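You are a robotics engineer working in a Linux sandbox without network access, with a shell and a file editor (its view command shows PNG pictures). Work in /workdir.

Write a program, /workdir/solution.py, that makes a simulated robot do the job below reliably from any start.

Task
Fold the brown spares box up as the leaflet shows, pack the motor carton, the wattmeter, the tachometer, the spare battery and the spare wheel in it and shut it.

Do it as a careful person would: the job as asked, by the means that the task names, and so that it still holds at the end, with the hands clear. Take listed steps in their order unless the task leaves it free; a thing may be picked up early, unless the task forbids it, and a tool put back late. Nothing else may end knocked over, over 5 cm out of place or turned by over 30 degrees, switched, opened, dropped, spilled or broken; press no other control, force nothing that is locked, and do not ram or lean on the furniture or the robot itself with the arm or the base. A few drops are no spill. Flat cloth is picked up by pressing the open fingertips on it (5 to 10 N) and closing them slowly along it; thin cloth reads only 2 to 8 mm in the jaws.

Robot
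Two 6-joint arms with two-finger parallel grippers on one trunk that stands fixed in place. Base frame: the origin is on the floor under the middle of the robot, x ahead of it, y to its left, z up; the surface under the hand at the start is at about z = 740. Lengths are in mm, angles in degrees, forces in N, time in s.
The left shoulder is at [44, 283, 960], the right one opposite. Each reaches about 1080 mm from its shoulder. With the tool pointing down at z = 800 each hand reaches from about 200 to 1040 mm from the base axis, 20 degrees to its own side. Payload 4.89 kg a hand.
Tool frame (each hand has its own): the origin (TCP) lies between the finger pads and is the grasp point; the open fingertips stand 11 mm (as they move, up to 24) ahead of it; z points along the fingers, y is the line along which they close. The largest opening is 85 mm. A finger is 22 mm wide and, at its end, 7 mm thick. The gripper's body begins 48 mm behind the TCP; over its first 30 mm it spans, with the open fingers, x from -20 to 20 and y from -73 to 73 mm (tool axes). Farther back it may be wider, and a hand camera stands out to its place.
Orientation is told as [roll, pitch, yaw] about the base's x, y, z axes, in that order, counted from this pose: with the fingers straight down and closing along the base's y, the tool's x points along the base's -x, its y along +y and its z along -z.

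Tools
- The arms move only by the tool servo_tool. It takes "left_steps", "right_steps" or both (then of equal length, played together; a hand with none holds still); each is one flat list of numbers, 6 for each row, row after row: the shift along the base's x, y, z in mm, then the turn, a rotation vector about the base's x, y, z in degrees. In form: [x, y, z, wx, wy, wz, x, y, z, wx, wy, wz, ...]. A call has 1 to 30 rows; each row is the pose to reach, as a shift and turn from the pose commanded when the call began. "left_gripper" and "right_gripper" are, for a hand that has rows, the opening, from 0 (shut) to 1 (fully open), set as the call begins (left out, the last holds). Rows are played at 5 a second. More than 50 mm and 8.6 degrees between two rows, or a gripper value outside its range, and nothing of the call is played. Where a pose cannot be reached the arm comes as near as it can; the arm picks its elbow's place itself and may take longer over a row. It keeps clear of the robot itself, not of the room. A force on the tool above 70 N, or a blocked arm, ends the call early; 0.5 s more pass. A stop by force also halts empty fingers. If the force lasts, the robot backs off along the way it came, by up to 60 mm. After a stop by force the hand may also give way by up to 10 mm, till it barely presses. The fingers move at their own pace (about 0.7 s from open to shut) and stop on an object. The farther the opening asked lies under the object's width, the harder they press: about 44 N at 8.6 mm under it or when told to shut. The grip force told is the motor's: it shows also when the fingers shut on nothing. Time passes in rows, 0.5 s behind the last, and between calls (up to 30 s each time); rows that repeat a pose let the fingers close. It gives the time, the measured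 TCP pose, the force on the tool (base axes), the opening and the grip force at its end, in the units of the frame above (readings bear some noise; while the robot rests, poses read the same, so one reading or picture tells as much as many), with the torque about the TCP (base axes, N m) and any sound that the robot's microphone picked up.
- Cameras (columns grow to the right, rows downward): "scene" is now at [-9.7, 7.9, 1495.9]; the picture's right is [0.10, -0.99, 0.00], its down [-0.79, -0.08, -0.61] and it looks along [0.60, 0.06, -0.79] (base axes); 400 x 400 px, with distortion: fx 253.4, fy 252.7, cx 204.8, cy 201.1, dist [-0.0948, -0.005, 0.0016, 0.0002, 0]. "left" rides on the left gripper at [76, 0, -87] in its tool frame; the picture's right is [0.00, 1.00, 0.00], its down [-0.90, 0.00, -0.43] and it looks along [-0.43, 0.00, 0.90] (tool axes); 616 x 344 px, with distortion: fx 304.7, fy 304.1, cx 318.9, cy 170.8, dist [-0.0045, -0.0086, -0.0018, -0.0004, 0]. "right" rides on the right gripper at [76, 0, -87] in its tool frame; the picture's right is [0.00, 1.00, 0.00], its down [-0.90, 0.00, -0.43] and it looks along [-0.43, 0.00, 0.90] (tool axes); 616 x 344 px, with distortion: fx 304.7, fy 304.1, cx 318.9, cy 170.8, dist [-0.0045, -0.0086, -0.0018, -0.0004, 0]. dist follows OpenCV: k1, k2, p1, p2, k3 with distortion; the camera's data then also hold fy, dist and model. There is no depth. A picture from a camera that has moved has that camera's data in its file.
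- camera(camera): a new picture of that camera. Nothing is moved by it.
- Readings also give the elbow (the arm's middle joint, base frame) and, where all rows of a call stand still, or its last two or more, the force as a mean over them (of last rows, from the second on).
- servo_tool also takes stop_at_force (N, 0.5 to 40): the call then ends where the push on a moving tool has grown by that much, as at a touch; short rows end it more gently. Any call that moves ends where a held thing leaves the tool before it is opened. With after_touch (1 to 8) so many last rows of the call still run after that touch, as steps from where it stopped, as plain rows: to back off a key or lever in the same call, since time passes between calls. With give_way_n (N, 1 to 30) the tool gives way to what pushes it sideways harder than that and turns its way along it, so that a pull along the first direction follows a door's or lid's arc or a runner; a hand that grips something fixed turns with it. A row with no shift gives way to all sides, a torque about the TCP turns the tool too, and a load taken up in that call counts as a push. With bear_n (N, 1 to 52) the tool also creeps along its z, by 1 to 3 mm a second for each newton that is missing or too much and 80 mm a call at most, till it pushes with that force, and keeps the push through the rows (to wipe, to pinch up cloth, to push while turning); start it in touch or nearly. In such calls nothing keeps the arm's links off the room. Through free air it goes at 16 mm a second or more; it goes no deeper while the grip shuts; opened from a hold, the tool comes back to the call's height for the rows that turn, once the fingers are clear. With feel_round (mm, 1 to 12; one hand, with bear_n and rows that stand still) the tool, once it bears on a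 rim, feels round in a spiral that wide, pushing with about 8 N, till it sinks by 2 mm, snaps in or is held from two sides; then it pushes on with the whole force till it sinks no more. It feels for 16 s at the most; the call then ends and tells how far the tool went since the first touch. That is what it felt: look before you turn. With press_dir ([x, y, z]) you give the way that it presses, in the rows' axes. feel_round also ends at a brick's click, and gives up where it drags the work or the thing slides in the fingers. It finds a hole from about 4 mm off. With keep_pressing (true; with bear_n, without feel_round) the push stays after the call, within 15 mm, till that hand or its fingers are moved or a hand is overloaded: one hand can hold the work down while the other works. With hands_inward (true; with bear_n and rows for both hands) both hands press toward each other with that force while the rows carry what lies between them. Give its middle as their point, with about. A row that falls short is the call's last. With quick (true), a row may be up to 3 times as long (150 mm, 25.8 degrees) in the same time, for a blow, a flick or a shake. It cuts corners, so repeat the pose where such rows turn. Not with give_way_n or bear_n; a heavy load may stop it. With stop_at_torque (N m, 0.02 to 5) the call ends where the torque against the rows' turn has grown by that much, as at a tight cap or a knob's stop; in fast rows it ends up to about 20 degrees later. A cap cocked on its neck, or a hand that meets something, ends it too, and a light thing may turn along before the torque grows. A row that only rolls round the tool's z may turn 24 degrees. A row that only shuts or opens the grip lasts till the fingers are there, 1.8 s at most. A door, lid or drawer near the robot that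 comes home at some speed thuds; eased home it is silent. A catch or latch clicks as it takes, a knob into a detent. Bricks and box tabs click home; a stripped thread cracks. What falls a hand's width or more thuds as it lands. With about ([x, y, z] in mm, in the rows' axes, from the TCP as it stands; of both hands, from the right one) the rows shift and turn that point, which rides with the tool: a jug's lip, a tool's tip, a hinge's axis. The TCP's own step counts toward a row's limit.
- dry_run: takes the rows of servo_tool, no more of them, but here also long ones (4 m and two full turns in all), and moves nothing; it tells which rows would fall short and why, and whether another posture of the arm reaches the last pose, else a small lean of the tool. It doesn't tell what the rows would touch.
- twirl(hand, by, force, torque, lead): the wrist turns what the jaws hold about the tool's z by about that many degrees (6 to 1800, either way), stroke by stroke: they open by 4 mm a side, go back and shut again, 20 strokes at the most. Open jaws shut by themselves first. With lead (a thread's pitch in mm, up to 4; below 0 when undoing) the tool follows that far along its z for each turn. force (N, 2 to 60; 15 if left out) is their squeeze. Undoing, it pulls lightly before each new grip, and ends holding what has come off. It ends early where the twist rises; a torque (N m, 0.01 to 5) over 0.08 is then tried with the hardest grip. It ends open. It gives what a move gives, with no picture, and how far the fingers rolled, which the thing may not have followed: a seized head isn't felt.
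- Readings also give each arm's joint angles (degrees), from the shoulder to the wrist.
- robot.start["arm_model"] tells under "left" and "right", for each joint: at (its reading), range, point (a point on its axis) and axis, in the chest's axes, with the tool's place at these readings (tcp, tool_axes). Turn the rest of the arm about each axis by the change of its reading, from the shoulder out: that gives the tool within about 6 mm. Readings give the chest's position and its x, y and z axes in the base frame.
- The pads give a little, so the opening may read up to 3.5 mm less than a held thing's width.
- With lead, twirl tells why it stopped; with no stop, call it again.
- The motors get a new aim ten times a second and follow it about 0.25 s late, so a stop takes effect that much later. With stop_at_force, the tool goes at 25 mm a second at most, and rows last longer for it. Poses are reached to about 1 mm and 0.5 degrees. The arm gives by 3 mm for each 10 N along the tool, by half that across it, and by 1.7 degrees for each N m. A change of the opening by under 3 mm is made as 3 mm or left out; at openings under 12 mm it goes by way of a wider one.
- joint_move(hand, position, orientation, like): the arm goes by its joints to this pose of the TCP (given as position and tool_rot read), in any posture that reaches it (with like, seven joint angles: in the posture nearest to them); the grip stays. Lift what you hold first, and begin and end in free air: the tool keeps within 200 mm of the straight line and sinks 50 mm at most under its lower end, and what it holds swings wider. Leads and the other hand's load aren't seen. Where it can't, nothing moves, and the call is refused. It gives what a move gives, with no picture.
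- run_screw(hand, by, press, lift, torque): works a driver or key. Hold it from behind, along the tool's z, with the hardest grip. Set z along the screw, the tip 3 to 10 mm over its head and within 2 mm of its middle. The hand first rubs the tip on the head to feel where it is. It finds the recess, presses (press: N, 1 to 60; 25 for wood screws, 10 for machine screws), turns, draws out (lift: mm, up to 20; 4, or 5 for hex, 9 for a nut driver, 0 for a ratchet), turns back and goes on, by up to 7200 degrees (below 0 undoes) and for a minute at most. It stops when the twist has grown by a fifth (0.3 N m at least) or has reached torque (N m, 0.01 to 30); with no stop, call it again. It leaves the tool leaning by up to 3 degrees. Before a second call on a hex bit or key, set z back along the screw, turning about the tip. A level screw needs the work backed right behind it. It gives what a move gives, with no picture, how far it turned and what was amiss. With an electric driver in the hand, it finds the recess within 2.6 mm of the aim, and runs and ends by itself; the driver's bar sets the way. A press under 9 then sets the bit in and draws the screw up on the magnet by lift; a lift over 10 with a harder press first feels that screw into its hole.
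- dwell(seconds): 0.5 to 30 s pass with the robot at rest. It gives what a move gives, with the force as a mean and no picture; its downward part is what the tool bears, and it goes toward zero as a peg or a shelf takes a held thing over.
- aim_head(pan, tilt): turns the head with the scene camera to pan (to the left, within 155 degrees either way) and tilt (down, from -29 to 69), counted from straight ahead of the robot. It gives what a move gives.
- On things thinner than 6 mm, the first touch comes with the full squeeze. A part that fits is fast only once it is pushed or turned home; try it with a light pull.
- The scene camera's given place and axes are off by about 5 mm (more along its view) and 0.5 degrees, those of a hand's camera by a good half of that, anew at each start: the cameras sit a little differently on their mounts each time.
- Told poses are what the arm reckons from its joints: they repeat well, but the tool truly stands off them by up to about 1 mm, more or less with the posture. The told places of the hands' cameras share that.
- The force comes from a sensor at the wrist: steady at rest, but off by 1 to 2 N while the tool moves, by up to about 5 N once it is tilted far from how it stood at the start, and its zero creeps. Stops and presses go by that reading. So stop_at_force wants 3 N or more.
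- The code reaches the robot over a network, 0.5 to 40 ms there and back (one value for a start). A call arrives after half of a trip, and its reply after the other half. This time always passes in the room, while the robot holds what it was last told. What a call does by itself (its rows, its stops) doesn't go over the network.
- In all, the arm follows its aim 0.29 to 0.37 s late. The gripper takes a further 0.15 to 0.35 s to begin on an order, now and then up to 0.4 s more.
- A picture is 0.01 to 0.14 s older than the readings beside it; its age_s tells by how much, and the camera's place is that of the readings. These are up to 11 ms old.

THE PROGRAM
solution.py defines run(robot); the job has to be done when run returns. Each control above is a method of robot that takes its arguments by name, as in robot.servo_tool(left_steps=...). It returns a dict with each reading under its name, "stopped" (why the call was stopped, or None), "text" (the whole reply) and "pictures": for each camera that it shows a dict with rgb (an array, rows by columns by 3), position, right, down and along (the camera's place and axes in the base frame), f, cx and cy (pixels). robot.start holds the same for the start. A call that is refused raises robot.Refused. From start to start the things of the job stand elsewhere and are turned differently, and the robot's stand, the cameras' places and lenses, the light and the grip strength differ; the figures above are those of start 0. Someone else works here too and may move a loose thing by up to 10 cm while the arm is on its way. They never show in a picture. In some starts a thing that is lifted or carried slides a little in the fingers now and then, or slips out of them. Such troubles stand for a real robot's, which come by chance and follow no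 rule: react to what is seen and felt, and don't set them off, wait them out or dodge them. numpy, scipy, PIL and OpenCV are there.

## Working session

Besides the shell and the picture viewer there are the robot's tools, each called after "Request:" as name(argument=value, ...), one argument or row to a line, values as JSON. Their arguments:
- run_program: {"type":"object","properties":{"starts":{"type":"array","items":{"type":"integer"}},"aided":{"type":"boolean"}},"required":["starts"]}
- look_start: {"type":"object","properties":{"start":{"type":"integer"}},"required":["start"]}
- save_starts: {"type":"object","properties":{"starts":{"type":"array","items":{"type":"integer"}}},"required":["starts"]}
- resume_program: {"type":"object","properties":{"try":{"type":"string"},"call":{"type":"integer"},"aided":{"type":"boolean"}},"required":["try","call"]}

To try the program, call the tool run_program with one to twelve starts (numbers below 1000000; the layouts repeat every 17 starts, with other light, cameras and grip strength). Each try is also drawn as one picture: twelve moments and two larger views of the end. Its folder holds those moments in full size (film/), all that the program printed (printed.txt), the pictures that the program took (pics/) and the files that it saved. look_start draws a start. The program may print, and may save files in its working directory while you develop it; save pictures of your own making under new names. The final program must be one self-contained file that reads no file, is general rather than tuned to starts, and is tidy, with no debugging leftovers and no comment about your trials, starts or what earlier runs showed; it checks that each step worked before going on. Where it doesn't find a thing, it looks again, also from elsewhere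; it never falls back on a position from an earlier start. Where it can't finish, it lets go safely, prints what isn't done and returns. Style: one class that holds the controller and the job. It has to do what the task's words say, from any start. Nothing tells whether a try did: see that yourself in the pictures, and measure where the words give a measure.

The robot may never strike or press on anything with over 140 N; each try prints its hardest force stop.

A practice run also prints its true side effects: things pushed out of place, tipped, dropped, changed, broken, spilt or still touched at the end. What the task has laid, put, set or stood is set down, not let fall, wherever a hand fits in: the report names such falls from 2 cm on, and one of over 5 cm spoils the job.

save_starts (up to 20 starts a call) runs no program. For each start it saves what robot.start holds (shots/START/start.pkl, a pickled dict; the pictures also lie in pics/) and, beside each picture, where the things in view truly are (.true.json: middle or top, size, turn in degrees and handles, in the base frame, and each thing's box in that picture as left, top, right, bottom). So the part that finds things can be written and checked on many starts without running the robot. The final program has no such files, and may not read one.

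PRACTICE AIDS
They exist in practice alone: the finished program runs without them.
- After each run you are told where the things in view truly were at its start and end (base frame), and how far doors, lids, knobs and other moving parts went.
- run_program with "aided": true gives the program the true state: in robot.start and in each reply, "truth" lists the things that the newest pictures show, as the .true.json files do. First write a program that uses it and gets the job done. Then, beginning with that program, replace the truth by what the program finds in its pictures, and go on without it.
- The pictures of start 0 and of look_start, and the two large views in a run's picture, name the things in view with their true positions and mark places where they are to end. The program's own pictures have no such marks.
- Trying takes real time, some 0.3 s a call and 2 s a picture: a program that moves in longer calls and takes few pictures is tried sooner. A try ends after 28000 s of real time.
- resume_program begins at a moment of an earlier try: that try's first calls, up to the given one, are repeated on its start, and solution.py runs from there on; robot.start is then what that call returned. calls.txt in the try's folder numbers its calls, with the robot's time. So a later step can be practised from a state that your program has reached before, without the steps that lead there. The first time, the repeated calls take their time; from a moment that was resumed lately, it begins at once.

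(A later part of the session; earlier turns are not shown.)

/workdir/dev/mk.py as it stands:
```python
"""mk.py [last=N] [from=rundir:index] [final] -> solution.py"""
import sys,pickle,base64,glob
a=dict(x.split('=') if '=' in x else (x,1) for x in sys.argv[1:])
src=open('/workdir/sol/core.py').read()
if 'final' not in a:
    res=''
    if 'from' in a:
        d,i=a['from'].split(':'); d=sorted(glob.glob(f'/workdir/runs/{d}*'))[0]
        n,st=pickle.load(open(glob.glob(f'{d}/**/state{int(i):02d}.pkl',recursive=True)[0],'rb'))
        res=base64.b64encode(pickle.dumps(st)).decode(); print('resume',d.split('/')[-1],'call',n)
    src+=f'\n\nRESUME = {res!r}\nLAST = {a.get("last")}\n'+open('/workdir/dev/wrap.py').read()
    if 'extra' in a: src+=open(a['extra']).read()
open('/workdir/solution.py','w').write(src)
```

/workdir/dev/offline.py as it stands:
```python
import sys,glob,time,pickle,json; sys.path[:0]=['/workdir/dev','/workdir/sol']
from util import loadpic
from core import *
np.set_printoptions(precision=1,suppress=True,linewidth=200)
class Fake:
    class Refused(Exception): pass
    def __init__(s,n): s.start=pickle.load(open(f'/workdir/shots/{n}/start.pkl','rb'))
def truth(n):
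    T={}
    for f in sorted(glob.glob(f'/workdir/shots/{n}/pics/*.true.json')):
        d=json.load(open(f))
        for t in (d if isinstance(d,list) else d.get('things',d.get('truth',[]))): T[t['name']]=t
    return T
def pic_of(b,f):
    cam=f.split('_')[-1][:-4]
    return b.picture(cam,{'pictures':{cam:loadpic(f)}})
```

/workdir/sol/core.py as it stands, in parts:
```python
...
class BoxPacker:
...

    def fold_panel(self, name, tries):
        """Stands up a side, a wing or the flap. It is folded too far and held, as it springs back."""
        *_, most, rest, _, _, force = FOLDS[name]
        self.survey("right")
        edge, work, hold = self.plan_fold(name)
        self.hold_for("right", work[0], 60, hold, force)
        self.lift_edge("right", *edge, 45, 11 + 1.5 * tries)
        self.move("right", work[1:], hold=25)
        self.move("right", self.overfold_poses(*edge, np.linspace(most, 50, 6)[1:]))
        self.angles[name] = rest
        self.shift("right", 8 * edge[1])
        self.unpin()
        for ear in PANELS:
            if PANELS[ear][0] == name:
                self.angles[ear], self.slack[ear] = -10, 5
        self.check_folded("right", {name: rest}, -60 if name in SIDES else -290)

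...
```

```bash
cd /workdir && cp sol/core_056.py sol/core.py && sed -i 's/def fold_panel(/def fold_panel_x(/' dev/dry.py && python3 dev/mk.py final && wc solution.py && diff solution.py sol/core.py && echo same; sed -n 1,420p solution.py
```

```text
 1524  9941 80703 solution.py
same
"""Folds the spares box as its leaflet shows, packs five spares into it and shuts it.

Work is done in the box frame: origin under the middle of the base, u across the blank
(away from the robot), v along it (from the lid to the front wall), z up. A hand's pose is
(tip, R): the point where the shut fingertips end, and the tool's axes as columns.
Lengths are in mm, angles in degrees, forces in N.
"""
import itertools
import re

import cv2
import numpy as np
from scipy.optimize import least_squares
from scipy.spatial.distance import cdist
from scipy.spatial.transform import Rotation

U, V, Z = np.eye(3)
HANDS = ("left", "right")
OTHER = {"left": "right", "right": "left"}
SIDE_OF = {"left": 1, "right": -1}
DOWN = np.diag([-1.0, 1.0, -1.0])
TIP = 24.0              # from the TCP to the ends of the shut fingers
PAD = 11.0              # half the width of a finger
FULL = 85.0             # widest opening
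UPPER_ARM = 100.0       # how far the other arm has to stay from its middle
TABLE_Z = 740.0
BOARD = 15.0            # thickness of the packing board
CARD = 3.0
RIM = 55.0              # height of the finished walls
PITCH = 47.0            # lean at which the palm reaches a wall's top before the fingers reach the base


def mirrored(half):
    return half + [(-u, v) for u, v in reversed(half)]


def flipped(outline, su, sv=1):
    return [(su * u, sv * v) for u, v in outline]


SIDE = [(91.5, -94.5), (145.5, -94.5), (145.5, 94.5), (91.5, 94.5)]
EAR = [(95, 94.5), (143.7, 94.5), (143.7, 134), (133.7, 154), (95, 154)]
WING = [(88, -157), (101, -161.5), (112, -171.5), (122, -185), (133, -207), (133, -310.5), (88, -327)]
# name: (parent, point on the crease, way from the crease to the free edge, outline on the flat blank)
PANELS = {
    "base": (None, (0, 0), (0, 1), mirrored([(91.5, -96.5), (91.5, 96.5)])),
    "near side": ("base", (-91.5, 0), (-1, 0), flipped(SIDE, -1)),
    "far side": ("base", (91.5, 0), (1, 0), SIDE),
    "near front ear": ("near side", (0, 94.5), (0, 1), flipped(EAR, -1)),
    "far front ear": ("far side", (0, 94.5), (0, 1), EAR),
    "near back ear": ("near side", (0, -94.5), (0, -1), flipped(EAR, -1, -1)),
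    "far back ear": ("far side", (0, -94.5), (0, -1), flipped(EAR, 1, -1)),
    "front wall": ("base", (0, 96.5), (0, 1), mirrored([(93, 96.5), (93, 150)])),
    "wall top": ("front wall", (0, 150), (0, 1), mirrored([(89, 150), (89, 156)])),
    "inner wall": ("wall top", (0, 156), (0, 1), mirrored(
        [(89, 156), (87.3, 208.6), (68, 208.6), (66, 211.6), (35, 211.6), (33, 208.6)])),
    "back wall": ("base", (0, -96.5), (0, -1), mirrored([(91.5, -150), (91.5, -96.5)])),
    "lid": ("back wall", (0, -150), (0, -1), mirrored([(88.3, -333.8), (88.3, -150)])),
    "near wing": ("lid", (-88, 0), (-1, 0), flipped(WING, -1)),
    "far wing": ("lid", (88, 0), (1, 0), WING),
    "flap": ("lid", (0, -333.4), (0, -1), mirrored([(70.7, -378.5), (82.7, -333.4)])),
}
# name: (range of hue, least saturation, size of the coloured part, size, berth in the box, way of its length there)
SPARES = {
    "motor carton": ((-20, 16), 0.42, (60, 45, 23), (60, 45, 23), (-47, 33), 0),
    "wattmeter": ((195, 238), 0.42, (78, 42, 21), (78, 42, 21), (35, -49), 90),
    "tachometer": ((245, 305), 0.3, (78, 42, 21), (78, 42, 21), (-35, -49), 90),
    "spare battery": ((34, 68), 0.62, (88, 34, 22), (88, 34, 22), (0, -43), 90),
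    "spare wheel": ((-20, 18), 0.42, (27, 27, 17), (52, 52, 17), (30, 45), 90),
}
# where a hand looks into the folded tray from: tip and twist
TRAY_VIEWS = [((0, 70, 170), -90), ((-20, 20, 230), -90), ((-30, 0, 230), 0)]


def vec(*a):
    return np.array(a, float)


def unit(a):
    return a / np.maximum(np.linalg.norm(a, axis=-1, keepdims=True), 1e-9)


def cos(deg):
    return np.cos(np.radians(deg))


def sin(deg):
    return np.sin(np.radians(deg))


def wrap(deg, period=360):
    return (deg + period / 2) % period - period / 2


def turn(rotvec_deg):
    return Rotation.from_rotvec(rotvec_deg, degrees=True).as_matrix()


def rotvec(R):
    return Rotation.from_matrix(R).as_rotvec(degrees=True)


def tool(twist=0.0, about_u=0.0, about_v=0.0):
    """Tool axes: pointing down with the camera on the near side, twisted about z, then leant."""
    return turn(vec(about_u, about_v, 0)) @ turn(Z * twist) @ DOWN


def pitched(twist, pitch):
    """Tool axes leant about the line along which the fingers close, with the camera on top."""
    return tool(twist) @ turn(V * pitch)


def tool_angles(R):
    axis = np.cross(-Z, R[:, 2])
    lean = unit(axis) * np.degrees(np.arctan2(np.linalg.norm(axis), -R[2, 2]))
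    x = turn(-lean) @ R[:, 0]
    return vec(wrap(np.degrees(np.arctan2(-x[1], -x[0])) + 45) - 45, lean[0], lean[1])


def holding(point, R, local):
    """The pose that puts a point of the hand (tool axes, from the tip) on a point in space."""
    return point - R @ local, R


def finger_end(opening):
    """Where the fingers end along the tool's z, from the tip: they draw back as they open."""
    return np.sqrt(57.5 ** 2 - (opening / 2 - 5.7) ** 2) - 57.2


def without_specks(mask, size):
    return cv2.morphologyEx(mask.astype(np.uint8), cv2.MORPH_OPEN, np.ones((size, size)))


class BoxPacker:
    """Drives both arms through the job, and keeps track of the box, the spares and the bench."""

    def __init__(self, robot):
        self.robot = robot
        self.state = robot.start
        self.shoulder = {h: vec(*self.state["chest position"]) + self.state["arm_model"][h]["point"][0]
                         for h in HANDS}
        self.command = {h: self.measured(h) for h in HANDS}
        self.home = dict(self.command)
        self.pinning = None                         # the hand that holds the card down
        self.carrying = None                        # where the spare that is held was taken from
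        self.station = None                         # what the steps under way need of the box's place
        self.clicks = 0
        self.mount = {camera: np.zeros(6) for camera in HANDS + ("scene",)}
        self.board_z = TABLE_Z + BOARD
        self.board = None                           # middle and yaw, half extents
        self.place = vec(0, 0, 0)                   # x, y and yaw of the box frame
        self.angles = dict.fromkeys(PANELS, 0.0)    # how far each crease is folded
        self.slack = {}                             # how unsure those angles are
        self.spares = {}                            # x, y and yaw of each spare
        self.tumbled = set()                        # spares that may not lie flat any more
        self.lamp = vec(0, 0, 9999)                 # the bulb of a lamp that hangs over the bench
        self.scout = "left"                         # the hand that looks at the spares and packs them

    # ------------------------------------------------------------------ frames

    def to_world(self, points, place=None):
        x, y, yaw = self.place if place is None else place
        return points @ turn(Z * yaw).T + vec(x, y, self.board_z)

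    def to_box(self, points, place=None):
        x, y, yaw = self.place if place is None else place
        return (points - vec(x, y, self.board_z)) @ turn(Z * yaw)

    def measured(self, hand):
        R = Rotation.from_euler("xyz", self.state[hand + "_tool_rot"], degrees=True).as_matrix()
        return vec(*self.state[hand + "_position"]), R @ DOWN

    def pose_of(self, tcp, R):
        return self.to_box(tcp + TIP * R[:, 2]), turn(-Z * self.place[2]) @ R

    def tcp_of(self, tip, R):
        R = turn(Z * self.place[2]) @ R
        return self.to_world(tip) - TIP * R[:, 2], R

    def aim(self, hand):
        return self.pose_of(*self.command[hand])

    def tip(self, hand):
        return self.pose_of(*self.measured(hand))[0]

    def force(self, hand):
        return vec(*self.state[hand + "_contact_force"]) @ turn(Z * self.place[2])

    def opening(self, hand):
        return self.state[hand + "_opening"]

    def board_margin(self, points):
        """How far inside the board's edge these world points lie."""
        middle, half = self.board
        return (half - np.abs(self.to_box(points, middle)[..., :2])).min(-1)

    # ------------------------------------------------------------------ shapes and clearances

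    @staticmethod
    def panel_frames(angles):
        frames = {}
        for name, (parent, crease, out, _) in PANELS.items():
            R, t = frames.get(parent, (np.eye(3), np.zeros(3)))
            fold = turn(vec(out[1], -out[0], 0) * angles[name])
            crease = vec(*crease, CARD / 2)
            frames[name] = R @ fold, t + R @ (crease - fold @ crease)
        return frames

    def box_balls(self, **changes):
        """The raised parts of the box as small balls (u, v, z, radius)."""
        angles = dict(self.angles, **{name.replace("_", " "): a for name, a in changes.items()})
        points = []
        for name, (R, t) in self.panel_frames(angles).items():
            low, high = np.min(PANELS[name][3], 0), np.max(PANELS[name][3], 0)
            grid = [np.linspace(a, b, int((b - a) / 14) + 2) for a, b in zip(low, high)]
            points.append(np.array(list(itertools.product(*grid, [CARD / 2]))) @ R.T + t)
        points = np.concatenate(points)
        points = np.r_[points[points[:, 2] > 12], [vec(0, 0, -500)]]
        return np.c_[points, np.full(len(points), CARD / 2)]

    def arm_shape(self, hand, tip, R):
        """Points along the arm from the wrist to the shoulder, and by how much the arm is overtaxed."""
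        shoulder = self.to_box(self.shoulder[hand])
        wrist = tip - 266 * R[..., 2]
        away = wrist - shoulder
        radius = np.hypot(away[..., 0], away[..., 1])
        bearing = np.arctan2(away[..., 1], away[..., 0]) + SIDE_OF[hand] * np.arcsin(np.minimum(134 / radius, 1))
        across = np.stack([-np.sin(bearing), np.cos(bearing), 0 * bearing], -1)
        link = unit(np.cross(R[..., 2], across))
        joint = wrist - 100 * link
        forearm = joint + SIDE_OF[hand] * 127 * across
        stretch = np.linalg.norm(forearm - shoulder, axis=-1, keepdims=True)
        along = unit(forearm - shoulder)
        run = np.minimum((425 ** 2 - 392 ** 2 + stretch ** 2) / (2 * stretch), 425)
        elbow = shoulder + along * run + np.cross(along, across) * np.sqrt(425 ** 2 - run ** 2)
        roll = np.degrees(np.arccos(np.clip(-(R[..., 0] * link).sum(-1), -1, 1)))
        strain = np.maximum.reduce([stretch[..., 0] - 800, 260 - radius, 3 * (roll - 160)])
        inward = -SIDE_OF[hand] * 137 * across
        shares = np.linspace(0, 1, 5)
        return ([wrist, joint, (joint + forearm) / 2] + [forearm + k * (elbow - forearm) for k in shares]
                + [inward + elbow + k * (shoulder - elbow) for k in shares]), strain

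    def strains(self, hand, poses):
        tips, axes = map(np.array, zip(*poses))
        return self.arm_shape(hand, tips, axes)[-1]

    def strain(self, hand, poses):
        return self.strains(hand, poses).max()

    def hand_balls(self, hand, poses, opening):
        """The gripper, its camera and the arm at these poses as balls (u, v, z, radius)."""
        w = opening / 2
        fingers = [(0, w + 2, -12, 12), (0, w + 2, -30, 13), (0, 0.9 * w + 12, -52, 16),
                   (0, 0.5 * w + 30, -68, 19), (0, 0.15 * w + 43, -88, 25)]
        local = np.array(fingers + [(x, -y, z, r) for x, y, z, r in fingers] + [
            (0, 0, -90, 25), (0, 0, -130, 40), (0, 0, -170, 42), (0, 0, -210, 45),
            (78, 0, -126, 29), (48, 0, -135, 22), (-36, 0, -126, 24)], float)
        tips, axes = map(np.array, zip(*poses))
        arm = self.arm_shape(hand, tips, axes)[0]
        centres = np.concatenate([tips[:, None] + local[:, :3] @ axes.transpose(0, 2, 1), np.stack(arm, 1)], 1)
        radii = np.tile(np.r_[local[:, 3], [60] * 8, [UPPER_ARM] * 5], len(tips))
        return np.c_[centres.reshape(-1, 3), radii]

    @staticmethod
    def gap(a, b):
        return (cdist(a[:, :3], b[:, :3]) - a[:, 3:] - b[:, 3]).min()

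    def room_gap(self, balls):
        """Clearance from the lamp, from the leaflet behind the board and from the shelves at both ends of the bench."""
        middle, (half_width, half_length) = self.board
        points = self.to_world(balls[:, :3])
        u, v, z = self.to_box(points, middle).T
        leaflet = np.maximum.reduce([half_width + 30 + 0.35 * z - u, abs(v) - 240, z - 260])
        left_shelves = np.maximum(half_length + 170 - v, -335 - u)
        right_shelf = np.hypot(np.maximum(half_length + 200 + v, 0), np.maximum(z - 190, 0))
        right_wares = half_length + 265 + v
        lamp = np.linalg.norm(points - self.lamp, axis=1) - 70
        nearest = np.minimum.reduce([leaflet, left_shelves, right_shelf, right_wares, lamp])
        return (nearest - np.minimum(balls[:, 3], 80)).min()

    def can_take(self, hand, pose):
        return self.strain(hand, [pose]) <= 5 and self.room_gap(self.hand_balls(hand, [pose], FULL)) > 10

    # ------------------------------------------------------------------ motion

    @staticmethod
    def between(poses, step, spin):
        marks = [np.r_[tip, tool_angles(R)] for tip, R in poses]
        rows = []
        for a, b in zip(marks, marks[1:]):
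            d = b - a
            count = max(1, np.linalg.norm(d[:3]) / step, (abs(d[3]) + np.linalg.norm(d[4:])) / spin)
            rows += list(np.linspace(a, b, int(np.ceil(count - 1e-6)) + 1)[1:])
        return [(row[:3], tool(*row[3:])) for row in rows]

    def move(self, hand, path, opening=None, step=40, spin=8, hold=0, **options):
        """Runs the hand through these poses. Tells whether a touch or a lost spare ended it early."""
        poses = self.between([self.aim(hand)] + path, step, spin)
        poses += poses[-1:] * hold
        if opening is not None:
            options[hand + "_gripper"] = float(np.clip(opening / FULL, 0, 1))
        while poses:
            p0, R0 = self.command[hand]
            rows = []
            for pose in poses[:30]:
                p, R = self.tcp_of(*pose)
                rows.append(np.r_[p - p0, rotvec(R @ R0.T)])
                if np.linalg.norm(rows[-1][3:]) > 160:
                    break
            self.state = self.robot.servo_tool(**{hand + "_steps": np.round(rows, 3).ravel().tolist()}, **options)
            self.command[hand] = p, R
            self.clicks += (self.state.get("heard") or "").count("click")
            stopped = self.state["stopped"] or ""
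            if "out of reach" in self.state["text"] and np.linalg.norm(self.measured(hand)[0] - p) > 8:
                self.command[hand] = self.measured(hand)
                raise RuntimeError(f"the {hand} hand could not get to its goal")
            if stopped or "bear_n" in options:
                self.take_stock(hand)
            if "left the tool" in stopped and not self.carrying:
                row = re.search(r"row (\d+)", stopped)
                poses = poses[min(int(row[1]) if row else 1, len(poses) - 1):]
                poses = self.between([self.aim(hand), poses[0]], step, spin) + poses[1:]
            elif "left the tool" in stopped or (stopped and "stop_at_force" in options):
                return True
            elif stopped:
                raise RuntimeError(f"the {hand} hand was {stopped}")
            else:
                poses = poses[len(rows):]
        return False

    def take_stock(self, hand):
        """Counts further moves from where the hand truly stands."""
        (p, R), told = self.measured(hand), self.command[hand][1]
        self.command[hand] = p, told if np.linalg.norm(rotvec(R @ told.T)) < 2.5 else R

    def stay(self, hand, opening=None, hold=3, **options):
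        return self.move(hand, [self.aim(hand)], opening, hold=hold, **options)

    def shift(self, hand, by, opening=None):
        """Steps clear of what the hand has touched."""
        tip, R = self.aim(hand)
        self.move(hand, [(tip + by, R)], opening, hold=1)
        self.command[hand] = self.measured(hand)

    def route(self, hand, pose, opening, height):
        """Up, across and down, as low as clears the box."""
        (a, Ra), (b, Rb) = self.aim(hand), pose
        box = self.box_balls()
        for z in np.arange(height, 330, 30):
            path = [(vec(*a[:2], max(a[2], z)), Ra), (vec(*b[:2], max(b[2], z)), Rb)]
            if self.gap(self.hand_balls(hand, self.between(path, 25, 15), opening), box) > 8:
                break
        return path + [pose]

    def travel(self, hand, pose, opening=None, height=85):
        """A move through free air, with the other hand sent out of the way if need be."""
        width = self.opening(hand) if opening is None else opening
        if self.board and self.room_gap(self.hand_balls(hand, [pose], width)) < -30:
            raise RuntimeError(f"the {hand} hand has no room at its goal")
        path = self.route(hand, pose, max(width, self.opening(hand)), height)
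        self.make_room(hand, self.between([self.aim(hand)] + path, 40, 20), width)
        if self.move(hand, path, opening, step=45, hold=2):
            return True
        if np.linalg.norm(self.tip(hand) - pose[0]) > 8:
            self.command[hand] = self.measured(hand)
            raise RuntimeError(f"the {hand} hand fell short of its goal")
        self.take_stock(hand)
        return False

    def make_room(self, hand, poses, opening):
        other = OTHER[hand]
        needed = self.hand_balls(hand, poses, opening)

        def room(pose):
            return self.gap(needed, self.hand_balls(other, [pose], self.opening(other)))

        def merit(path):
            passing = self.hand_balls(other, self.between([self.aim(other)] + path, 40, 20), self.opening(other))
            return (min(self.gap(passing, self.hand_balls(hand, [self.aim(hand)], self.opening(hand))), 8),
                    not self.board or self.can_take(other, path[-1]), min(room(path[-1]), 70))

        if self.pinning:
            if room(self.aim(other)) < 0:
                raise RuntimeError("the hands would meet")
        elif room(self.aim(other)) < 30:
            back = unit(self.to_box(self.shoulder[other]) * vec(1, 1, 0))
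            parks = [(vec(-60, SIDE_OF[other] * v, 170), DOWN) for v in (260, 340, 420, 520)]
            parks += [(back * distance + 170 * Z, DOWN) for distance in (300, 380, 460)]
            parks += [self.pose_of(*self.home[other])]
            self.move(other, max((self.route(other, park, self.opening(other), 120) for park in parks), key=merit),
                      step=45, hold=1)
            self.command[other] = self.measured(other)

    def plan_pin(self, hand, spot, region, work, box, lean=20):
        """A pose near this spot from which the hand can hold the card down clear of the other hand's work."""
        (u0, u1), (v0, v1) = region
        spots = [spot] + [vec(u, v, spot[2]) for u in np.linspace(u0, u1, 5) for v in np.linspace(v0, v1, 5)]
        options = []
        tilts, swings, twists = (lean, 10, 30, 40, 50), range(-135, 136, 15), (0, 90, -90, 45, -45)
        for tilt, swing, twist in itertools.product(tilts, swings, twists):
            axis = turn(Z * swing) @ U * -SIDE_OF[hand]
            R = tool(twist, *(axis * tilt)[:2])
            rest = PAD * abs(R[2, 0]) + 7 * abs(R[2, 1])
            awkward = abs(tilt - lean) / 8 + abs(swing) / 45 + abs(twist) / 60
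            options += [(awkward + np.linalg.norm(p - spot) / 20, p + Z * rest, R) for p in spots]
        costs, tips, axes = map(np.array, zip(*options))
        strains = self.arm_shape(hand, tips, axes)[-1]
        margins = self.board_margin(self.to_world(tips))    # pressed near the board's edge, the box would tip up
        costs += np.maximum(strains + 20, 0) / 10 + np.maximum(45 - margins, 0) / 3
        best, least = None, np.inf
        for i in np.argsort(costs):
            if costs[i] >= least:
                break
            if strains[i] > 8 or margins[i] < 15:
                continue
            balls = self.hand_balls(hand, [(tips[i], axes[i]), (tips[i] + 60 * Z, axes[i])], 0)
            high = balls[balls[:, 3] > 15]
            lifted = self.hand_balls(hand, [(tips[i] + 95 * Z, axes[i])], 0)
            clear = min(self.gap(balls, work) - 6, self.gap(lifted, work[work[:, 3] >= UPPER_ARM]),
                        self.gap(balls, box), self.room_gap(balls), (high[:, 2] - high[:, 3]).min() - spot[2] - 4)
```

Request:
run_program(
  starts=[1000,1001,1002,1003,1004,1005],
)

```text
start 1000: the program ran to its end; ended at 842 s after 387 calls; force stops 0; side effects: none; picture: runs/059_start1000/film.png
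truly, at the start (base frame, mm): brown spares box middle [628.0, -81.0, 756.0], turned -180.0 degrees; motor carton middle [716.0, 273.0, 766.0], turned -90.0 degrees; brown spares box inside top [628.0, -83.0, 758.0], turned -180.0 degrees; wattmeter middle [626.0, 272.0, 765.0], turned -90.0 degrees; tachometer middle [536.0, 272.0, 765.0], turned -90.0 degrees; spare battery middle [820.0, 174.0, 757.0], turned 91.0 degrees; spare wheel middle [546.0, 174.0, 763.0], turned -90.0 degrees; packing board middle [623.0, -123.0, 747.0], turned -90.0 degrees; brown spares box back wall middle [628.0, -204.0, 756.0], turned to -0.0 degrees (shut 90.0, open 0.0); brown spares box left side middle [746.0, -80.0, 756.0], turned to 0.0 degrees (shut 90.0, open 0.0); brown spares box left back ear middle [746.0, -203.0, 756.0], turned to 0.0 degrees (shut 90.0, open 0.0); brown spares box right side middle [510.0, -82.0, 756.0], turned to 0.0 degrees (shut 90.0, open 0.0); brown spares box right back ear middle [510.0, -204.0, 756.0], turned to 0.0 degrees (shut 90.0, open 0.0); brown spares box front wall middle [627.0, 42.0, 756.0], turned to -0.0 degrees (shut 90.0, open 0.0); brown spares box lid middle [629.0, -322.0, 756.0], turned to 0.0 degrees (shut 90.0, open 0.0); brown spares box left front ear middle [745.0, 42.0, 756.0], turned to -0.0 degrees (shut 90.0, open 0.0)
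truly, at the end (base frame, mm): brown spares box middle [646.0, -85.0, 756.0], turned -179.0 degrees; motor carton middle [598.0, -55.0, 769.0], turned -179.0 degrees; brown spares box inside top [646.0, -87.0, 758.0], turned -179.0 degrees; wattmeter middle [703.0, -133.0, 768.0], turned -88.0 degrees; tachometer middle [591.0, -134.0, 768.0], turned -90.0 degrees; spare battery middle [644.0, -134.0, 775.0], turned -90.0 degrees; spare wheel middle [677.0, -42.0, 766.0], turned -121.0 degrees; brown spares box wall top middle [645.0, 9.0, 810.0], turned to 84.5 degrees (shut 90.0, open 0.0); brown spares box lid middle [646.0, -92.0, 808.0], turned to 93.4 degrees (shut 90.0, open 0.0); brown spares box front wall middle [645.0, 12.0, 783.0], turned to 89.5 degrees (shut 90.0, open 0.0); brown spares box inner wall middle [645.0, 5.0, 784.0], turned to 94.7 degrees (shut 90.0, open 0.0); brown spares box lid flap middle [645.0, 0.0, 784.0], turned to 86.4 degrees (shut 90.0, open 0.0); brown spares box left lid wing middle [731.0, -88.0, 787.0], turned to 94.8 degrees (shut 90.0, open 0.0); brown spares box right lid wing middle [560.0, -90.0, 787.0], turned to 93.5 degrees (shut 90.0, open 0.0); brown spares box left side middle [738.0, -84.0, 783.0], turned to 89.5 degrees (shut 90.0, open 0.0); brown spares box right side middle [554.0, -86.0, 783.0], turned to 89.5 degrees (shut 90.0, open 0.0)
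truly, parts that move: brown spares box back wall turns from 90 (shut) to 0 (open) degrees: -0 at the start, -0 to 90.5 on the way, 36 at the end; brown spares box left side turns from 90 (shut) to 0 (open) degrees: 0 at the start, 0 to 144.8 on the way, 89.5 at the end; brown spares box left back ear turns from 90 (shut) to 0 (open) degrees: 0 at the start, -23.5 to 147.3 on the way, 84.5 at the end; brown spares box right side turns from 90 (shut) to 0 (open) degrees: 0 at the start, 0 to 147.4 on the way, 89.5 at the end; brown spares box right back ear turns from 90 (shut) to 0 (open) degrees: 0 at the start, -30.7 to 147.7 on the way, 84.5 at the end; brown spares box front wall turns from 90 (shut) to 0 (open) degrees: -0 at the start, -0 to 93 on the way, 89.5 at the end; brown spares box lid turns from 90 (shut) to 0 (open) degrees: 0 at the start, -0.3 to 93.4 on the way, 93.4 at the end; brown spares box left front ear turns from 90 (shut) to 0 (open) degrees: -0 at the start, -23.5 to 144.3 on the way, 89.6 at the end
Trying to pack the wattmeter: the wattmeter was not gripped squarely.
The box is folded, packed and shut.

start 1001: the program ran to its end; ended at 884 s after 397 calls; force stops 0; side effects: none; picture: runs/059_start1001/film.png
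truly, at the start (base frame, mm): brown spares box middle [688.0, -113.0, 756.0], turned 180.0 degrees; motor carton middle [781.0, 240.0, 766.0], turned -90.0 degrees; brown spares box inside top [688.0, -115.0, 758.0], turned 180.0 degrees; wattmeter middle [691.0, 240.0, 765.0], turned -90.0 degrees; tachometer middle [601.0, 241.0, 765.0], turned -90.0 degrees; spare battery middle [847.0, 137.0, 766.0], turned -24.0 degrees; spare wheel middle [610.0, 143.0, 763.0], turned -90.0 degrees; brown spares box right side middle [570.0, -112.0, 756.0], turned to 0.0 degrees (shut 90.0, open 0.0); brown spares box right back ear middle [569.0, -234.0, 756.0], turned to 0.0 degrees (shut 90.0, open 0.0); packing board middle [683.0, -155.0, 747.0], turned -90.0 degrees; brown spares box back wall middle [687.0, -236.0, 756.0], turned to -0.0 degrees (shut 90.0, open 0.0); brown spares box right front ear middle [571.0, 11.0, 756.0], turned to -0.0 degrees (shut 90.0, open 0.0); brown spares box right lid wing middle [578.0, -357.0, 756.0], turned to 0.0 degrees (shut 90.0, open 0.0); brown spares box front wall middle [689.0, 10.0, 756.0], turned to -0.0 degrees (shut 90.0, open 0.0); brown spares box lid middle [686.0, -354.0, 756.0], turned to 0.0 degrees (shut 90.0, open 0.0); brown spares box wall top middle [689.0, 40.0, 756.0], turned to -0.0 degrees (shut 90.0, open 0.0)
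truly, at the end (base frame, mm): brown spares box middle [639.0, -140.0, 756.0], turned -180.0 degrees; motor carton middle [595.0, -108.0, 769.0], turned 0.0 degrees; brown spares box inside top [639.0, -142.0, 758.0], turned -180.0 degrees; wattmeter middle [696.0, -187.0, 768.0], turned 91.0 degrees; tachometer middle [582.0, -187.0, 768.0], turned 89.0 degrees; spare battery middle [640.0, -187.0, 769.0], turned -90.0 degrees; spare wheel middle [669.0, -96.0, 766.0], turned -120.0 degrees; brown spares box wall top middle [639.0, -47.0, 810.0], turned to 83.8 degrees (shut 90.0, open 0.0); brown spares box lid middle [639.0, -147.0, 808.0], turned to 93.3 degrees (shut 90.0, open 0.0); brown spares box front wall middle [639.0, -43.0, 783.0], turned to 89.5 degrees (shut 90.0, open 0.0); brown spares box inner wall middle [639.0, -50.0, 784.0], turned to 95.4 degrees (shut 90.0, open 0.0); brown spares box lid flap middle [639.0, -55.0, 784.0], turned to 86.5 degrees (shut 90.0, open 0.0); brown spares box left lid wing middle [724.0, -144.0, 787.0], turned to 94.2 degrees (shut 90.0, open 0.0); brown spares box right lid wing middle [553.0, -144.0, 787.0], turned to 92.6 degrees (shut 90.0, open 0.0); brown spares box left side middle [730.0, -140.0, 783.0], turned to 89.5 degrees (shut 90.0, open 0.0); brown spares box right side middle [547.0, -140.0, 783.0], turned to 89.5 degrees (shut 90.0, open 0.0)
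truly, parts that move: brown spares box right side turns from 90 (shut) to 0 (open) degrees: 0 at the start, 0 to 147.9 on the way, 89.5 at the end; brown spares box right back ear turns from 90 (shut) to 0 (open) degrees: 0 at the start, -32.4 to 147.9 on the way, 84.9 at the end; brown spares box back wall turns from 90 (shut) to 0 (open) degrees: -0 at the start, -0.1 to 90.5 on the way, 36.2 at the end; brown spares box right front ear turns from 90 (shut) to 0 (open) degrees: -0 at the start, -32.5 to 150 on the way, 89.6 at the end; brown spares box right lid wing turns from 90 (shut) to 0 (open) degrees: 0 at the start, 0 to 158.7 on the way, 92.6 at the end; brown spares box front wall turns from 90 (shut) to 0 (open) degrees: -0 at the start, -0 to 93.4 on the way, 89.5 at the end; brown spares box lid turns from 90 (shut) to 0 (open) degrees: 0 at the start, -0.1 to 93.3 on the way, 93.3 at the end; brown spares box wall top turns from 90 (shut) to 0 (open) degrees: -0 at the start, -0 to 84.4 on the way, 83.8 at the end
The box is folded, packed and shut.

start 1002: the program ran to its end; ended at 981 s after 431 calls; force stops 0; side effects: none; picture: runs/059_start1002/film.png
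truly, at the start (base frame, mm): brown spares box middle [470.0, -579.0, 756.0], turned 135.0 degrees; motor carton middle [783.0, -392.0, 766.0], turned -135.0 degrees; brown spares box inside top [468.0, -580.0, 758.0], turned 135.0 degrees; wattmeter middle [719.0, -329.0, 765.0], turned -135.0 degrees; tachometer middle [655.0, -265.0, 765.0], turned -135.0 degrees; spare battery middle [721.0, -535.0, 766.0], turned 131.0 degrees; spare wheel middle [593.0, -342.0, 763.0], turned -135.0 degrees; brown spares box left side middle [553.0, -662.0, 756.0], turned to 0.0 degrees (shut 90.0, open 0.0); packing board middle [437.0, -605.0, 747.0], turned -135.0 degrees; brown spares box front wall middle [557.0, -492.0, 756.0], turned to -0.0 degrees (shut 90.0, open 0.0); brown spares box left front ear middle [640.0, -575.0, 756.0], turned to -0.0 degrees (shut 90.0, open 0.0); brown spares box back wall middle [383.0, -666.0, 756.0], turned to -0.0 degrees (shut 90.0, open 0.0); brown spares box wall top middle [578.0, -470.0, 756.0], turned to -0.0 degrees (shut 90.0, open 0.0); brown spares box left back ear middle [467.0, -749.0, 756.0], turned to 0.0 degrees (shut 90.0, open 0.0); brown spares box right side middle [386.0, -495.0, 756.0], turned to 0.0 degrees (shut 90.0, open 0.0); brown spares box inner wall middle [599.0, -450.0, 756.0], turned to 0.0 degrees (shut 90.0, open 0.0)
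truly, at the end (base frame, mm): wattmeter middle [549.0, -440.0, 768.0], turned -107.0 degrees; brown spares box wall top middle [542.0, -288.0, 810.0], turned to 87.2 degrees (shut 90.0, open 0.0); brown spares box lid middle [510.0, -383.0, 808.0], turned to 93.4 degrees (shut 90.0, open 0.0); brown spares box front wall middle [543.0, -285.0, 783.0], turned to 89.5 degrees (shut 90.0, open 0.0); brown spares box inner wall middle [541.0, -292.0, 784.0], turned to 92.1 degrees (shut 90.0, open 0.0); brown spares box right lid wing middle [429.0, -353.0, 787.0], turned to 91.7 degrees (shut 90.0, open 0.0); brown spares box left lid wing middle [592.0, -408.0, 787.0], turned to 94.7 degrees (shut 90.0, open 0.0); brown spares box right side middle [425.0, -348.0, 783.0], turned to 89.5 degrees (shut 90.0, open 0.0); brown spares box left side middle [599.0, -406.0, 783.0], turned to 89.5 degrees (shut 90.0, open 0.0); packing board middle [437.0, -605.0, 747.0], turned -135.0 degrees
truly, parts that move: brown spares box left side turns from 90 (shut) to 0 (open) degrees: 0 at the start, 0 to 146.9 on the way, 89.5 at the end; brown spares box front wall turns from 90 (shut) to 0 (open) degrees: -0 at the start, -0 to 93.2 on the way, 89.5 at the end; brown spares box left front ear turns from 90 (shut) to 0 (open) degrees: -0 at the start, -27.9 to 144.4 on the way, 89.6 at the end; brown spares box back wall turns from 90 (shut) to 0 (open) degrees: -0 at the start, -0.1 to 36.2 on the way, 35.4 at the end; brown spares box wall top turns from 90 (shut) to 0 (open) degrees: -0 at the start, -0 to 87.5 on the way, 87.2 at the end; brown spares box left back ear turns from 90 (shut) to 0 (open) degrees: 0 at the start, -27.9 to 147.2 on the way, 84.5 at the end;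 brown spares box right side turns from 90 (shut) to 0 (open) degrees: 0 at the start, 0 to 145.2 on the way, 89.5 at the end; brown spares box inner wall turns from 90 (shut) to 0 (open) degrees: 0 at the start, 0 to 111 on the way, 92.1 at the end
The box is folded, packed and shut.

start 1003: the program ran to its end; ended at 988 s after 447 calls; force stops 0; side effects: none; picture: runs/059_start1003/film.png
truly, at the start (base frame, mm): brown spares box middle [604.0, -151.0, 756.0], turned -174.0 degrees; motor carton middle [732.0, 239.0, 766.0], turned -90.0 degrees; brown spares box inside top [605.0, -153.0, 758.0], turned -174.0 degrees; wattmeter middle [642.0, 240.0, 765.0], turned -90.0 degrees; tachometer middle [552.0, 240.0, 765.0], turned -90.0 degrees; spare battery middle [807.0, 161.0, 766.0], turned -4.0 degrees; spare wheel middle [561.0, 142.0, 763.0], turned -90.0 degrees; brown spares box right side middle [487.0, -164.0, 756.0], turned to 0.0 degrees (shut 90.0, open 0.0); brown spares box right back ear middle [500.0, -286.0, 756.0], turned to 0.0 degrees (shut 90.0, open 0.0); packing board middle [634.0, -155.0, 747.0], turned -90.0 degrees; brown spares box back wall middle [618.0, -274.0, 756.0], turned to -0.0 degrees (shut 90.0, open 0.0); brown spares box right front ear middle [474.0, -43.0, 756.0], turned to -0.0 degrees (shut 90.0, open 0.0); brown spares box front wall middle [591.0, -29.0, 756.0], turned to -0.0 degrees (shut 90.0, open 0.0); brown spares box wall top middle [588.0, 1.0, 756.0], turned to -0.0 degrees (shut 90.0, open 0.0); brown spares box left side middle [722.0, -138.0, 756.0], turned to 0.0 degrees (shut 90.0, open 0.0); brown spares box inner wall middle [584.0, 30.0, 756.0], turned to 0.0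 degrees (shut 90.0, open 0.0)
truly, at the end (base frame, mm): brown spares box middle [616.0, -143.0, 756.0], turned -172.0 degrees; motor carton middle [576.0, -121.0, 769.0], turned 9.0 degrees; brown spares box inside top [616.0, -145.0, 758.0], turned -172.0 degrees; wattmeter middle [680.0, -184.0, 768.0], turned 99.0 degrees; tachometer middle [576.0, -191.0, 768.0], turned -83.0 degrees; spare battery middle [624.0, -189.0, 769.0], turned -82.0 degrees; spare wheel middle [642.0, -93.0, 766.0], turned -127.0 degrees; brown spares box wall top middle [603.0, -50.0, 810.0], turned to 84.4 degrees (shut 90.0, open 0.0); brown spares box lid middle [617.0, -150.0, 807.0], turned to 93.7 degrees (shut 90.0, open 0.0); brown spares box front wall middle [603.0, -47.0, 783.0], turned to 89.5 degrees (shut 90.0, open 0.0); brown spares box inner wall middle [604.0, -54.0, 784.0], turned to 94.8 degrees (shut 90.0, open 0.0); brown spares box lid flap middle [604.0, -59.0, 783.0], turned to 86.2 degrees (shut 90.0, open 0.0); brown spares box left lid wing middle [701.0, -135.0, 786.0], turned to 95.0 degrees (shut 90.0, open 0.0); brown spares box right lid wing middle [532.0, -159.0, 786.0], turned to 93.9 degrees (shut 90.0, open 0.0); brown spares box left side middle [707.0, -130.0, 783.0], turned to 89.5 degrees (shut 90.0, open 0.0); brown spares box right side middle [525.0, -156.0, 783.0], turned to 89.5 degrees (shut 90.0, open 0.0)
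truly, parts that move: brown spares box right side turns from 90 (shut) to 0 (open) degrees: 0 at the start, 0 to 147.2 on the way, 89.5 at the end; brown spares box right back ear turns from 90 (shut) to 0 (open) degrees: 0 at the start, -29 to 149.2 on the way, 85.1 at the end; brown spares box back wall turns from 90 (shut) to 0 (open) degrees: -0 at the start, -0 to 90.5 on the way, 36.1 at the end; brown spares box right front ear turns from 90 (shut) to 0 (open) degrees: -0 at the start, -29 to 147.2 on the way, 89.6 at the end; brown spares box front wall turns from 90 (shut) to 0 (open) degrees: -0 at the start, -0 to 92.6 on the way, 89.5 at the end; brown spares box wall top turns from 90 (shut) to 0 (open) degrees: -0 at the start, -0 to 85.3 on the way, 84.4 at the end; brown spares box left side turns from 90 (shut) to 0 (open) degrees: 0 at the start, 0 to 146.6 on the way, 89.5 at the end; brown spares box inner wall turns from 90 (shut) to 0 (open) degrees: 0 at the start, 0 to 121.7 on the way, 94.8 at the end
Trying to pack the motor carton: the motor carton slipped from the fingers.
Trying to pack the motor carton: the motor carton slipped from the fingers.
Trying to pack the tachometer: the tachometer slipped from the fingers.
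Trying to pack the spare battery: the spare battery slipped from the fingers.
The box is folded, packed and shut.

start 1004: the program ran to its end; ended at 822 s after 376 calls; force stops 0; side effects: none; picture: runs/059_start1004/film.png
truly, at the start (base frame, mm): brown spares box middle [640.0, -114.0, 756.0], turned 179.0 degrees; motor carton middle [733.0, 239.0, 766.0], turned -91.0 degrees; brown spares box inside top [640.0, -115.0, 758.0], turned 179.0 degrees; wattmeter middle [643.0, 240.0, 765.0], turned -91.0 degrees; tachometer middle [553.0, 240.0, 765.0], turned -91.0 degrees; spare battery middle [736.0, 128.0, 766.0], turned -178.0 degrees; spare wheel middle [562.0, 142.0, 763.0], turned -91.0 degrees; brown spares box back wall middle [639.0, -237.0, 756.0], turned to -0.0 degrees (shut 90.0, open 0.0); packing board middle [635.0, -155.0, 747.0], turned -91.0 degrees; brown spares box left back ear middle [757.0, -237.0, 756.0], turned to 0.0 degrees (shut 90.0, open 0.0); brown spares box left side middle [758.0, -115.0, 756.0], turned to 0.0 degrees (shut 90.0, open 0.0); brown spares box right back ear middle [521.0, -235.0, 756.0], turned to 0.0 degrees (shut 90.0, open 0.0); brown spares box right side middle [522.0, -113.0, 756.0], turned to 0.0 degrees (shut 90.0, open 0.0); brown spares box lid middle [638.0, -355.0, 756.0], turned to 0.0 degrees (shut 90.0, open 0.0); brown spares box front wall middle [641.0, 10.0, 756.0], turned to -0.0 degrees (shut 90.0, open 0.0); brown spares box left lid wing middle [746.0, -360.0, 756.0], turned to 0.0 degrees (shut 90.0, open 0.0)
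truly, at the end (base frame, mm): brown spares box middle [657.0, -119.0, 756.0], turned 180.0 degrees; motor carton middle [613.0, -85.0, 769.0], turned 0.0 degrees; brown spares box inside top [657.0, -121.0, 758.0], turned 180.0 degrees; wattmeter middle [713.0, -163.0, 768.0], turned 91.0 degrees; tachometer middle [600.0, -163.0, 768.0], turned 89.0 degrees; spare battery middle [657.0, -163.0, 769.0], turned 90.0 degrees; spare wheel middle [688.0, -76.0, 766.0], turned -121.0 degrees; brown spares box wall top middle [658.0, -25.0, 810.0], turned to 84.2 degrees (shut 90.0, open 0.0); brown spares box lid middle [657.0, -126.0, 807.0], turned to 93.7 degrees (shut 90.0, open 0.0); brown spares box front wall middle [658.0, -22.0, 783.0], turned to 89.5 degrees (shut 90.0, open 0.0); brown spares box inner wall middle [657.0, -29.0, 784.0], turned to 95.0 degrees (shut 90.0, open 0.0); brown spares box lid flap middle [657.0, -34.0, 783.0], turned to 86.2 degrees (shut 90.0, open 0.0); brown spares box left lid wing middle [742.0, -123.0, 786.0], turned to 94.8 degrees (shut 90.0, open 0.0); brown spares box right lid wing middle [571.0, -122.0, 786.0], turned to 93.3 degrees (shut 90.0, open 0.0); brown spares box left side middle [749.0, -119.0, 783.0], turned to 89.5 degrees (shut 90.0, open 0.0); brown spares box right side middle [565.0, -118.0, 783.0], turned to 89.5 degrees (shut 90.0, open 0.0)
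truly, parts that move: brown spares box back wall turns from 90 (shut) to 0 (open) degrees: -0 at the start, -0 to 90.5 on the way, 35.5 at the end; brown spares box left back ear turns from 90 (shut) to 0 (open) degrees: 0 at the start, -27.9 to 146.6 on the way, 84.4 at the end; brown spares box left side turns from 90 (shut) to 0 (open) degrees: 0 at the start, 0 to 146.7 on the way, 89.5 at the end; brown spares box right back ear turns from 90 (shut) to 0 (open) degrees: 0 at the start, -37.5 to 147.7 on the way, 84.4 at the end; brown spares box right side turns from 90 (shut) to 0 (open) degrees: 0 at the start, 0 to 149.1 on the way, 89.5 at the end; brown spares box lid turns from 90 (shut) to 0 (open) degrees: 0 at the start, -0.2 to 93.7 on the way, 93.7 at the end; brown spares box front wall turns from 90 (shut) to 0 (open) degrees: -0 at the start, -0 to 92.6 on the way, 89.5 at the end; brown spares box left lid wing turns from 90 (shut) to 0 (open) degrees: 0 at the start, 0 to 162.7 on the way, 94.8 at the end
The box is folded, packed and shut.

start 1005: the program ran to its end; ended at 900 s after 395 calls; force stops 0; side effects: none; picture: runs/059_start1005/film.png
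truly, at the start (base frame, mm): brown spares box middle [735.0, -49.0, 756.0], turned -179.0 degrees; motor carton middle [818.0, 306.0, 766.0], turned -89.0 degrees; brown spares box inside top [735.0, -50.0, 758.0], turned -179.0 degrees; wattmeter middle [728.0, 304.0, 765.0], turned -89.0 degrees; tachometer middle [638.0, 303.0, 765.0], turned -89.0 degrees; spare battery middle [890.0, 234.0, 766.0], turned -61.0 degrees; spare wheel middle [650.0, 205.0, 763.0], turned -89.0 degrees; brown spares box right back ear middle [619.0, -174.0, 756.0], turned to 0.0 degrees (shut 90.0, open 0.0); brown spares box right side middle [617.0, -51.0, 756.0], turned to 0.0 degrees (shut 90.0, open 0.0); brown spares box back wall middle [737.0, -172.0, 756.0], turned to -0.0 degrees (shut 90.0, open 0.0); brown spares box right lid wing middle [632.0, -296.0, 756.0], turned to 0.0 degrees (shut 90.0, open 0.0); packing board middle [731.0, -91.0, 747.0], turned -89.0 degrees; brown spares box lid middle [740.0, -290.0, 756.0], turned to 0.0 degrees (shut 90.0, open 0.0); brown spares box right front ear middle [615.0, 71.0, 756.0], turned to -0.0 degrees (shut 90.0, open 0.0); brown spares box front wall middle [733.0, 74.0, 756.0], turned to -0.0 degrees (shut 90.0, open 0.0); brown spares box left back ear middle [855.0, -169.0, 756.0], turned to 0.0 degrees (shut 90.0, open 0.0)
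truly, at the end (base frame, mm): brown spares box middle [690.0, -47.0, 756.0], turned -179.0 degrees; motor carton middle [642.0, -15.0, 769.0], turned -179.0 degrees; brown spares box inside top [690.0, -49.0, 758.0], turned -179.0 degrees; wattmeter middle [748.0, -96.0, 768.0], turned -90.0 degrees; tachometer middle [635.0, -98.0, 768.0], turned -91.0 degrees; spare battery middle [692.0, -84.0, 769.0], turned 91.0 degrees; spare wheel middle [720.0, -2.0, 766.0], turned -121.0 degrees; brown spares box wall top middle [688.0, 46.0, 810.0], turned to 83.0 degrees (shut 90.0, open 0.0); brown spares box lid middle [690.0, -54.0, 808.0], turned to 93.1 degrees (shut 90.0, open 0.0); brown spares box front wall middle [688.0, 50.0, 783.0], turned to 89.5 degrees (shut 90.0, open 0.0); brown spares box inner wall middle [688.0, 42.0, 784.0], turned to 96.1 degrees (shut 90.0, open 0.0); brown spares box lid flap middle [688.0, 38.0, 785.0], turned to 86.7 degrees (shut 90.0, open 0.0); brown spares box left lid wing middle [775.0, -50.0, 787.0], turned to 94.2 degrees (shut 90.0, open 0.0); brown spares box right lid wing middle [603.0, -52.0, 787.0], turned to 91.8 degrees (shut 90.0, open 0.0); brown spares box left side middle [782.0, -46.0, 783.0], turned to 89.4 degrees (shut 90.0, open 0.0); brown spares box right side middle [598.0, -49.0, 783.0], turned to 89.4 degrees (shut 90.0, open 0.0)
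truly, parts that move: brown spares box right back ear turns from 90 (shut) to 0 (open) degrees: 0 at the start, -27.7 to 147.6 on the way, 84.9 at the end; brown spares box right side turns from 90 (shut) to 0 (open) degrees: 0 at the start, 0 to 146.3 on the way, 89.4 at the end; brown spares box back wall turns from 90 (shut) to 0 (open) degrees: -0 at the start, -0.1 to 90.5 on the way, 36.1 at the end; brown spares box right lid wing turns from 90 (shut) to 0 (open) degrees: 0 at the start, 0 to 157.3 on the way, 91.8 at the end; brown spares box lid turns from 90 (shut) to 0 (open) degrees: 0 at the start, -0.1 to 93.1 on the way, 93.1 at the end; brown spares box right front ear turns from 90 (shut) to 0 (open) degrees: -0 at the start, -27.8 to 149.7 on the way, 89.6 at the end; brown spares box front wall turns from 90 (shut) to 0 (open) degrees: -0 at the start, -0 to 93.4 on the way, 89.5 at the end; brown spares box left back ear turns from 90 (shut) to 0 (open) degrees: 0 at the start, -24.9 to 147.9 on the way, 84.4 at the end
The box is folded, packed and shut.
```

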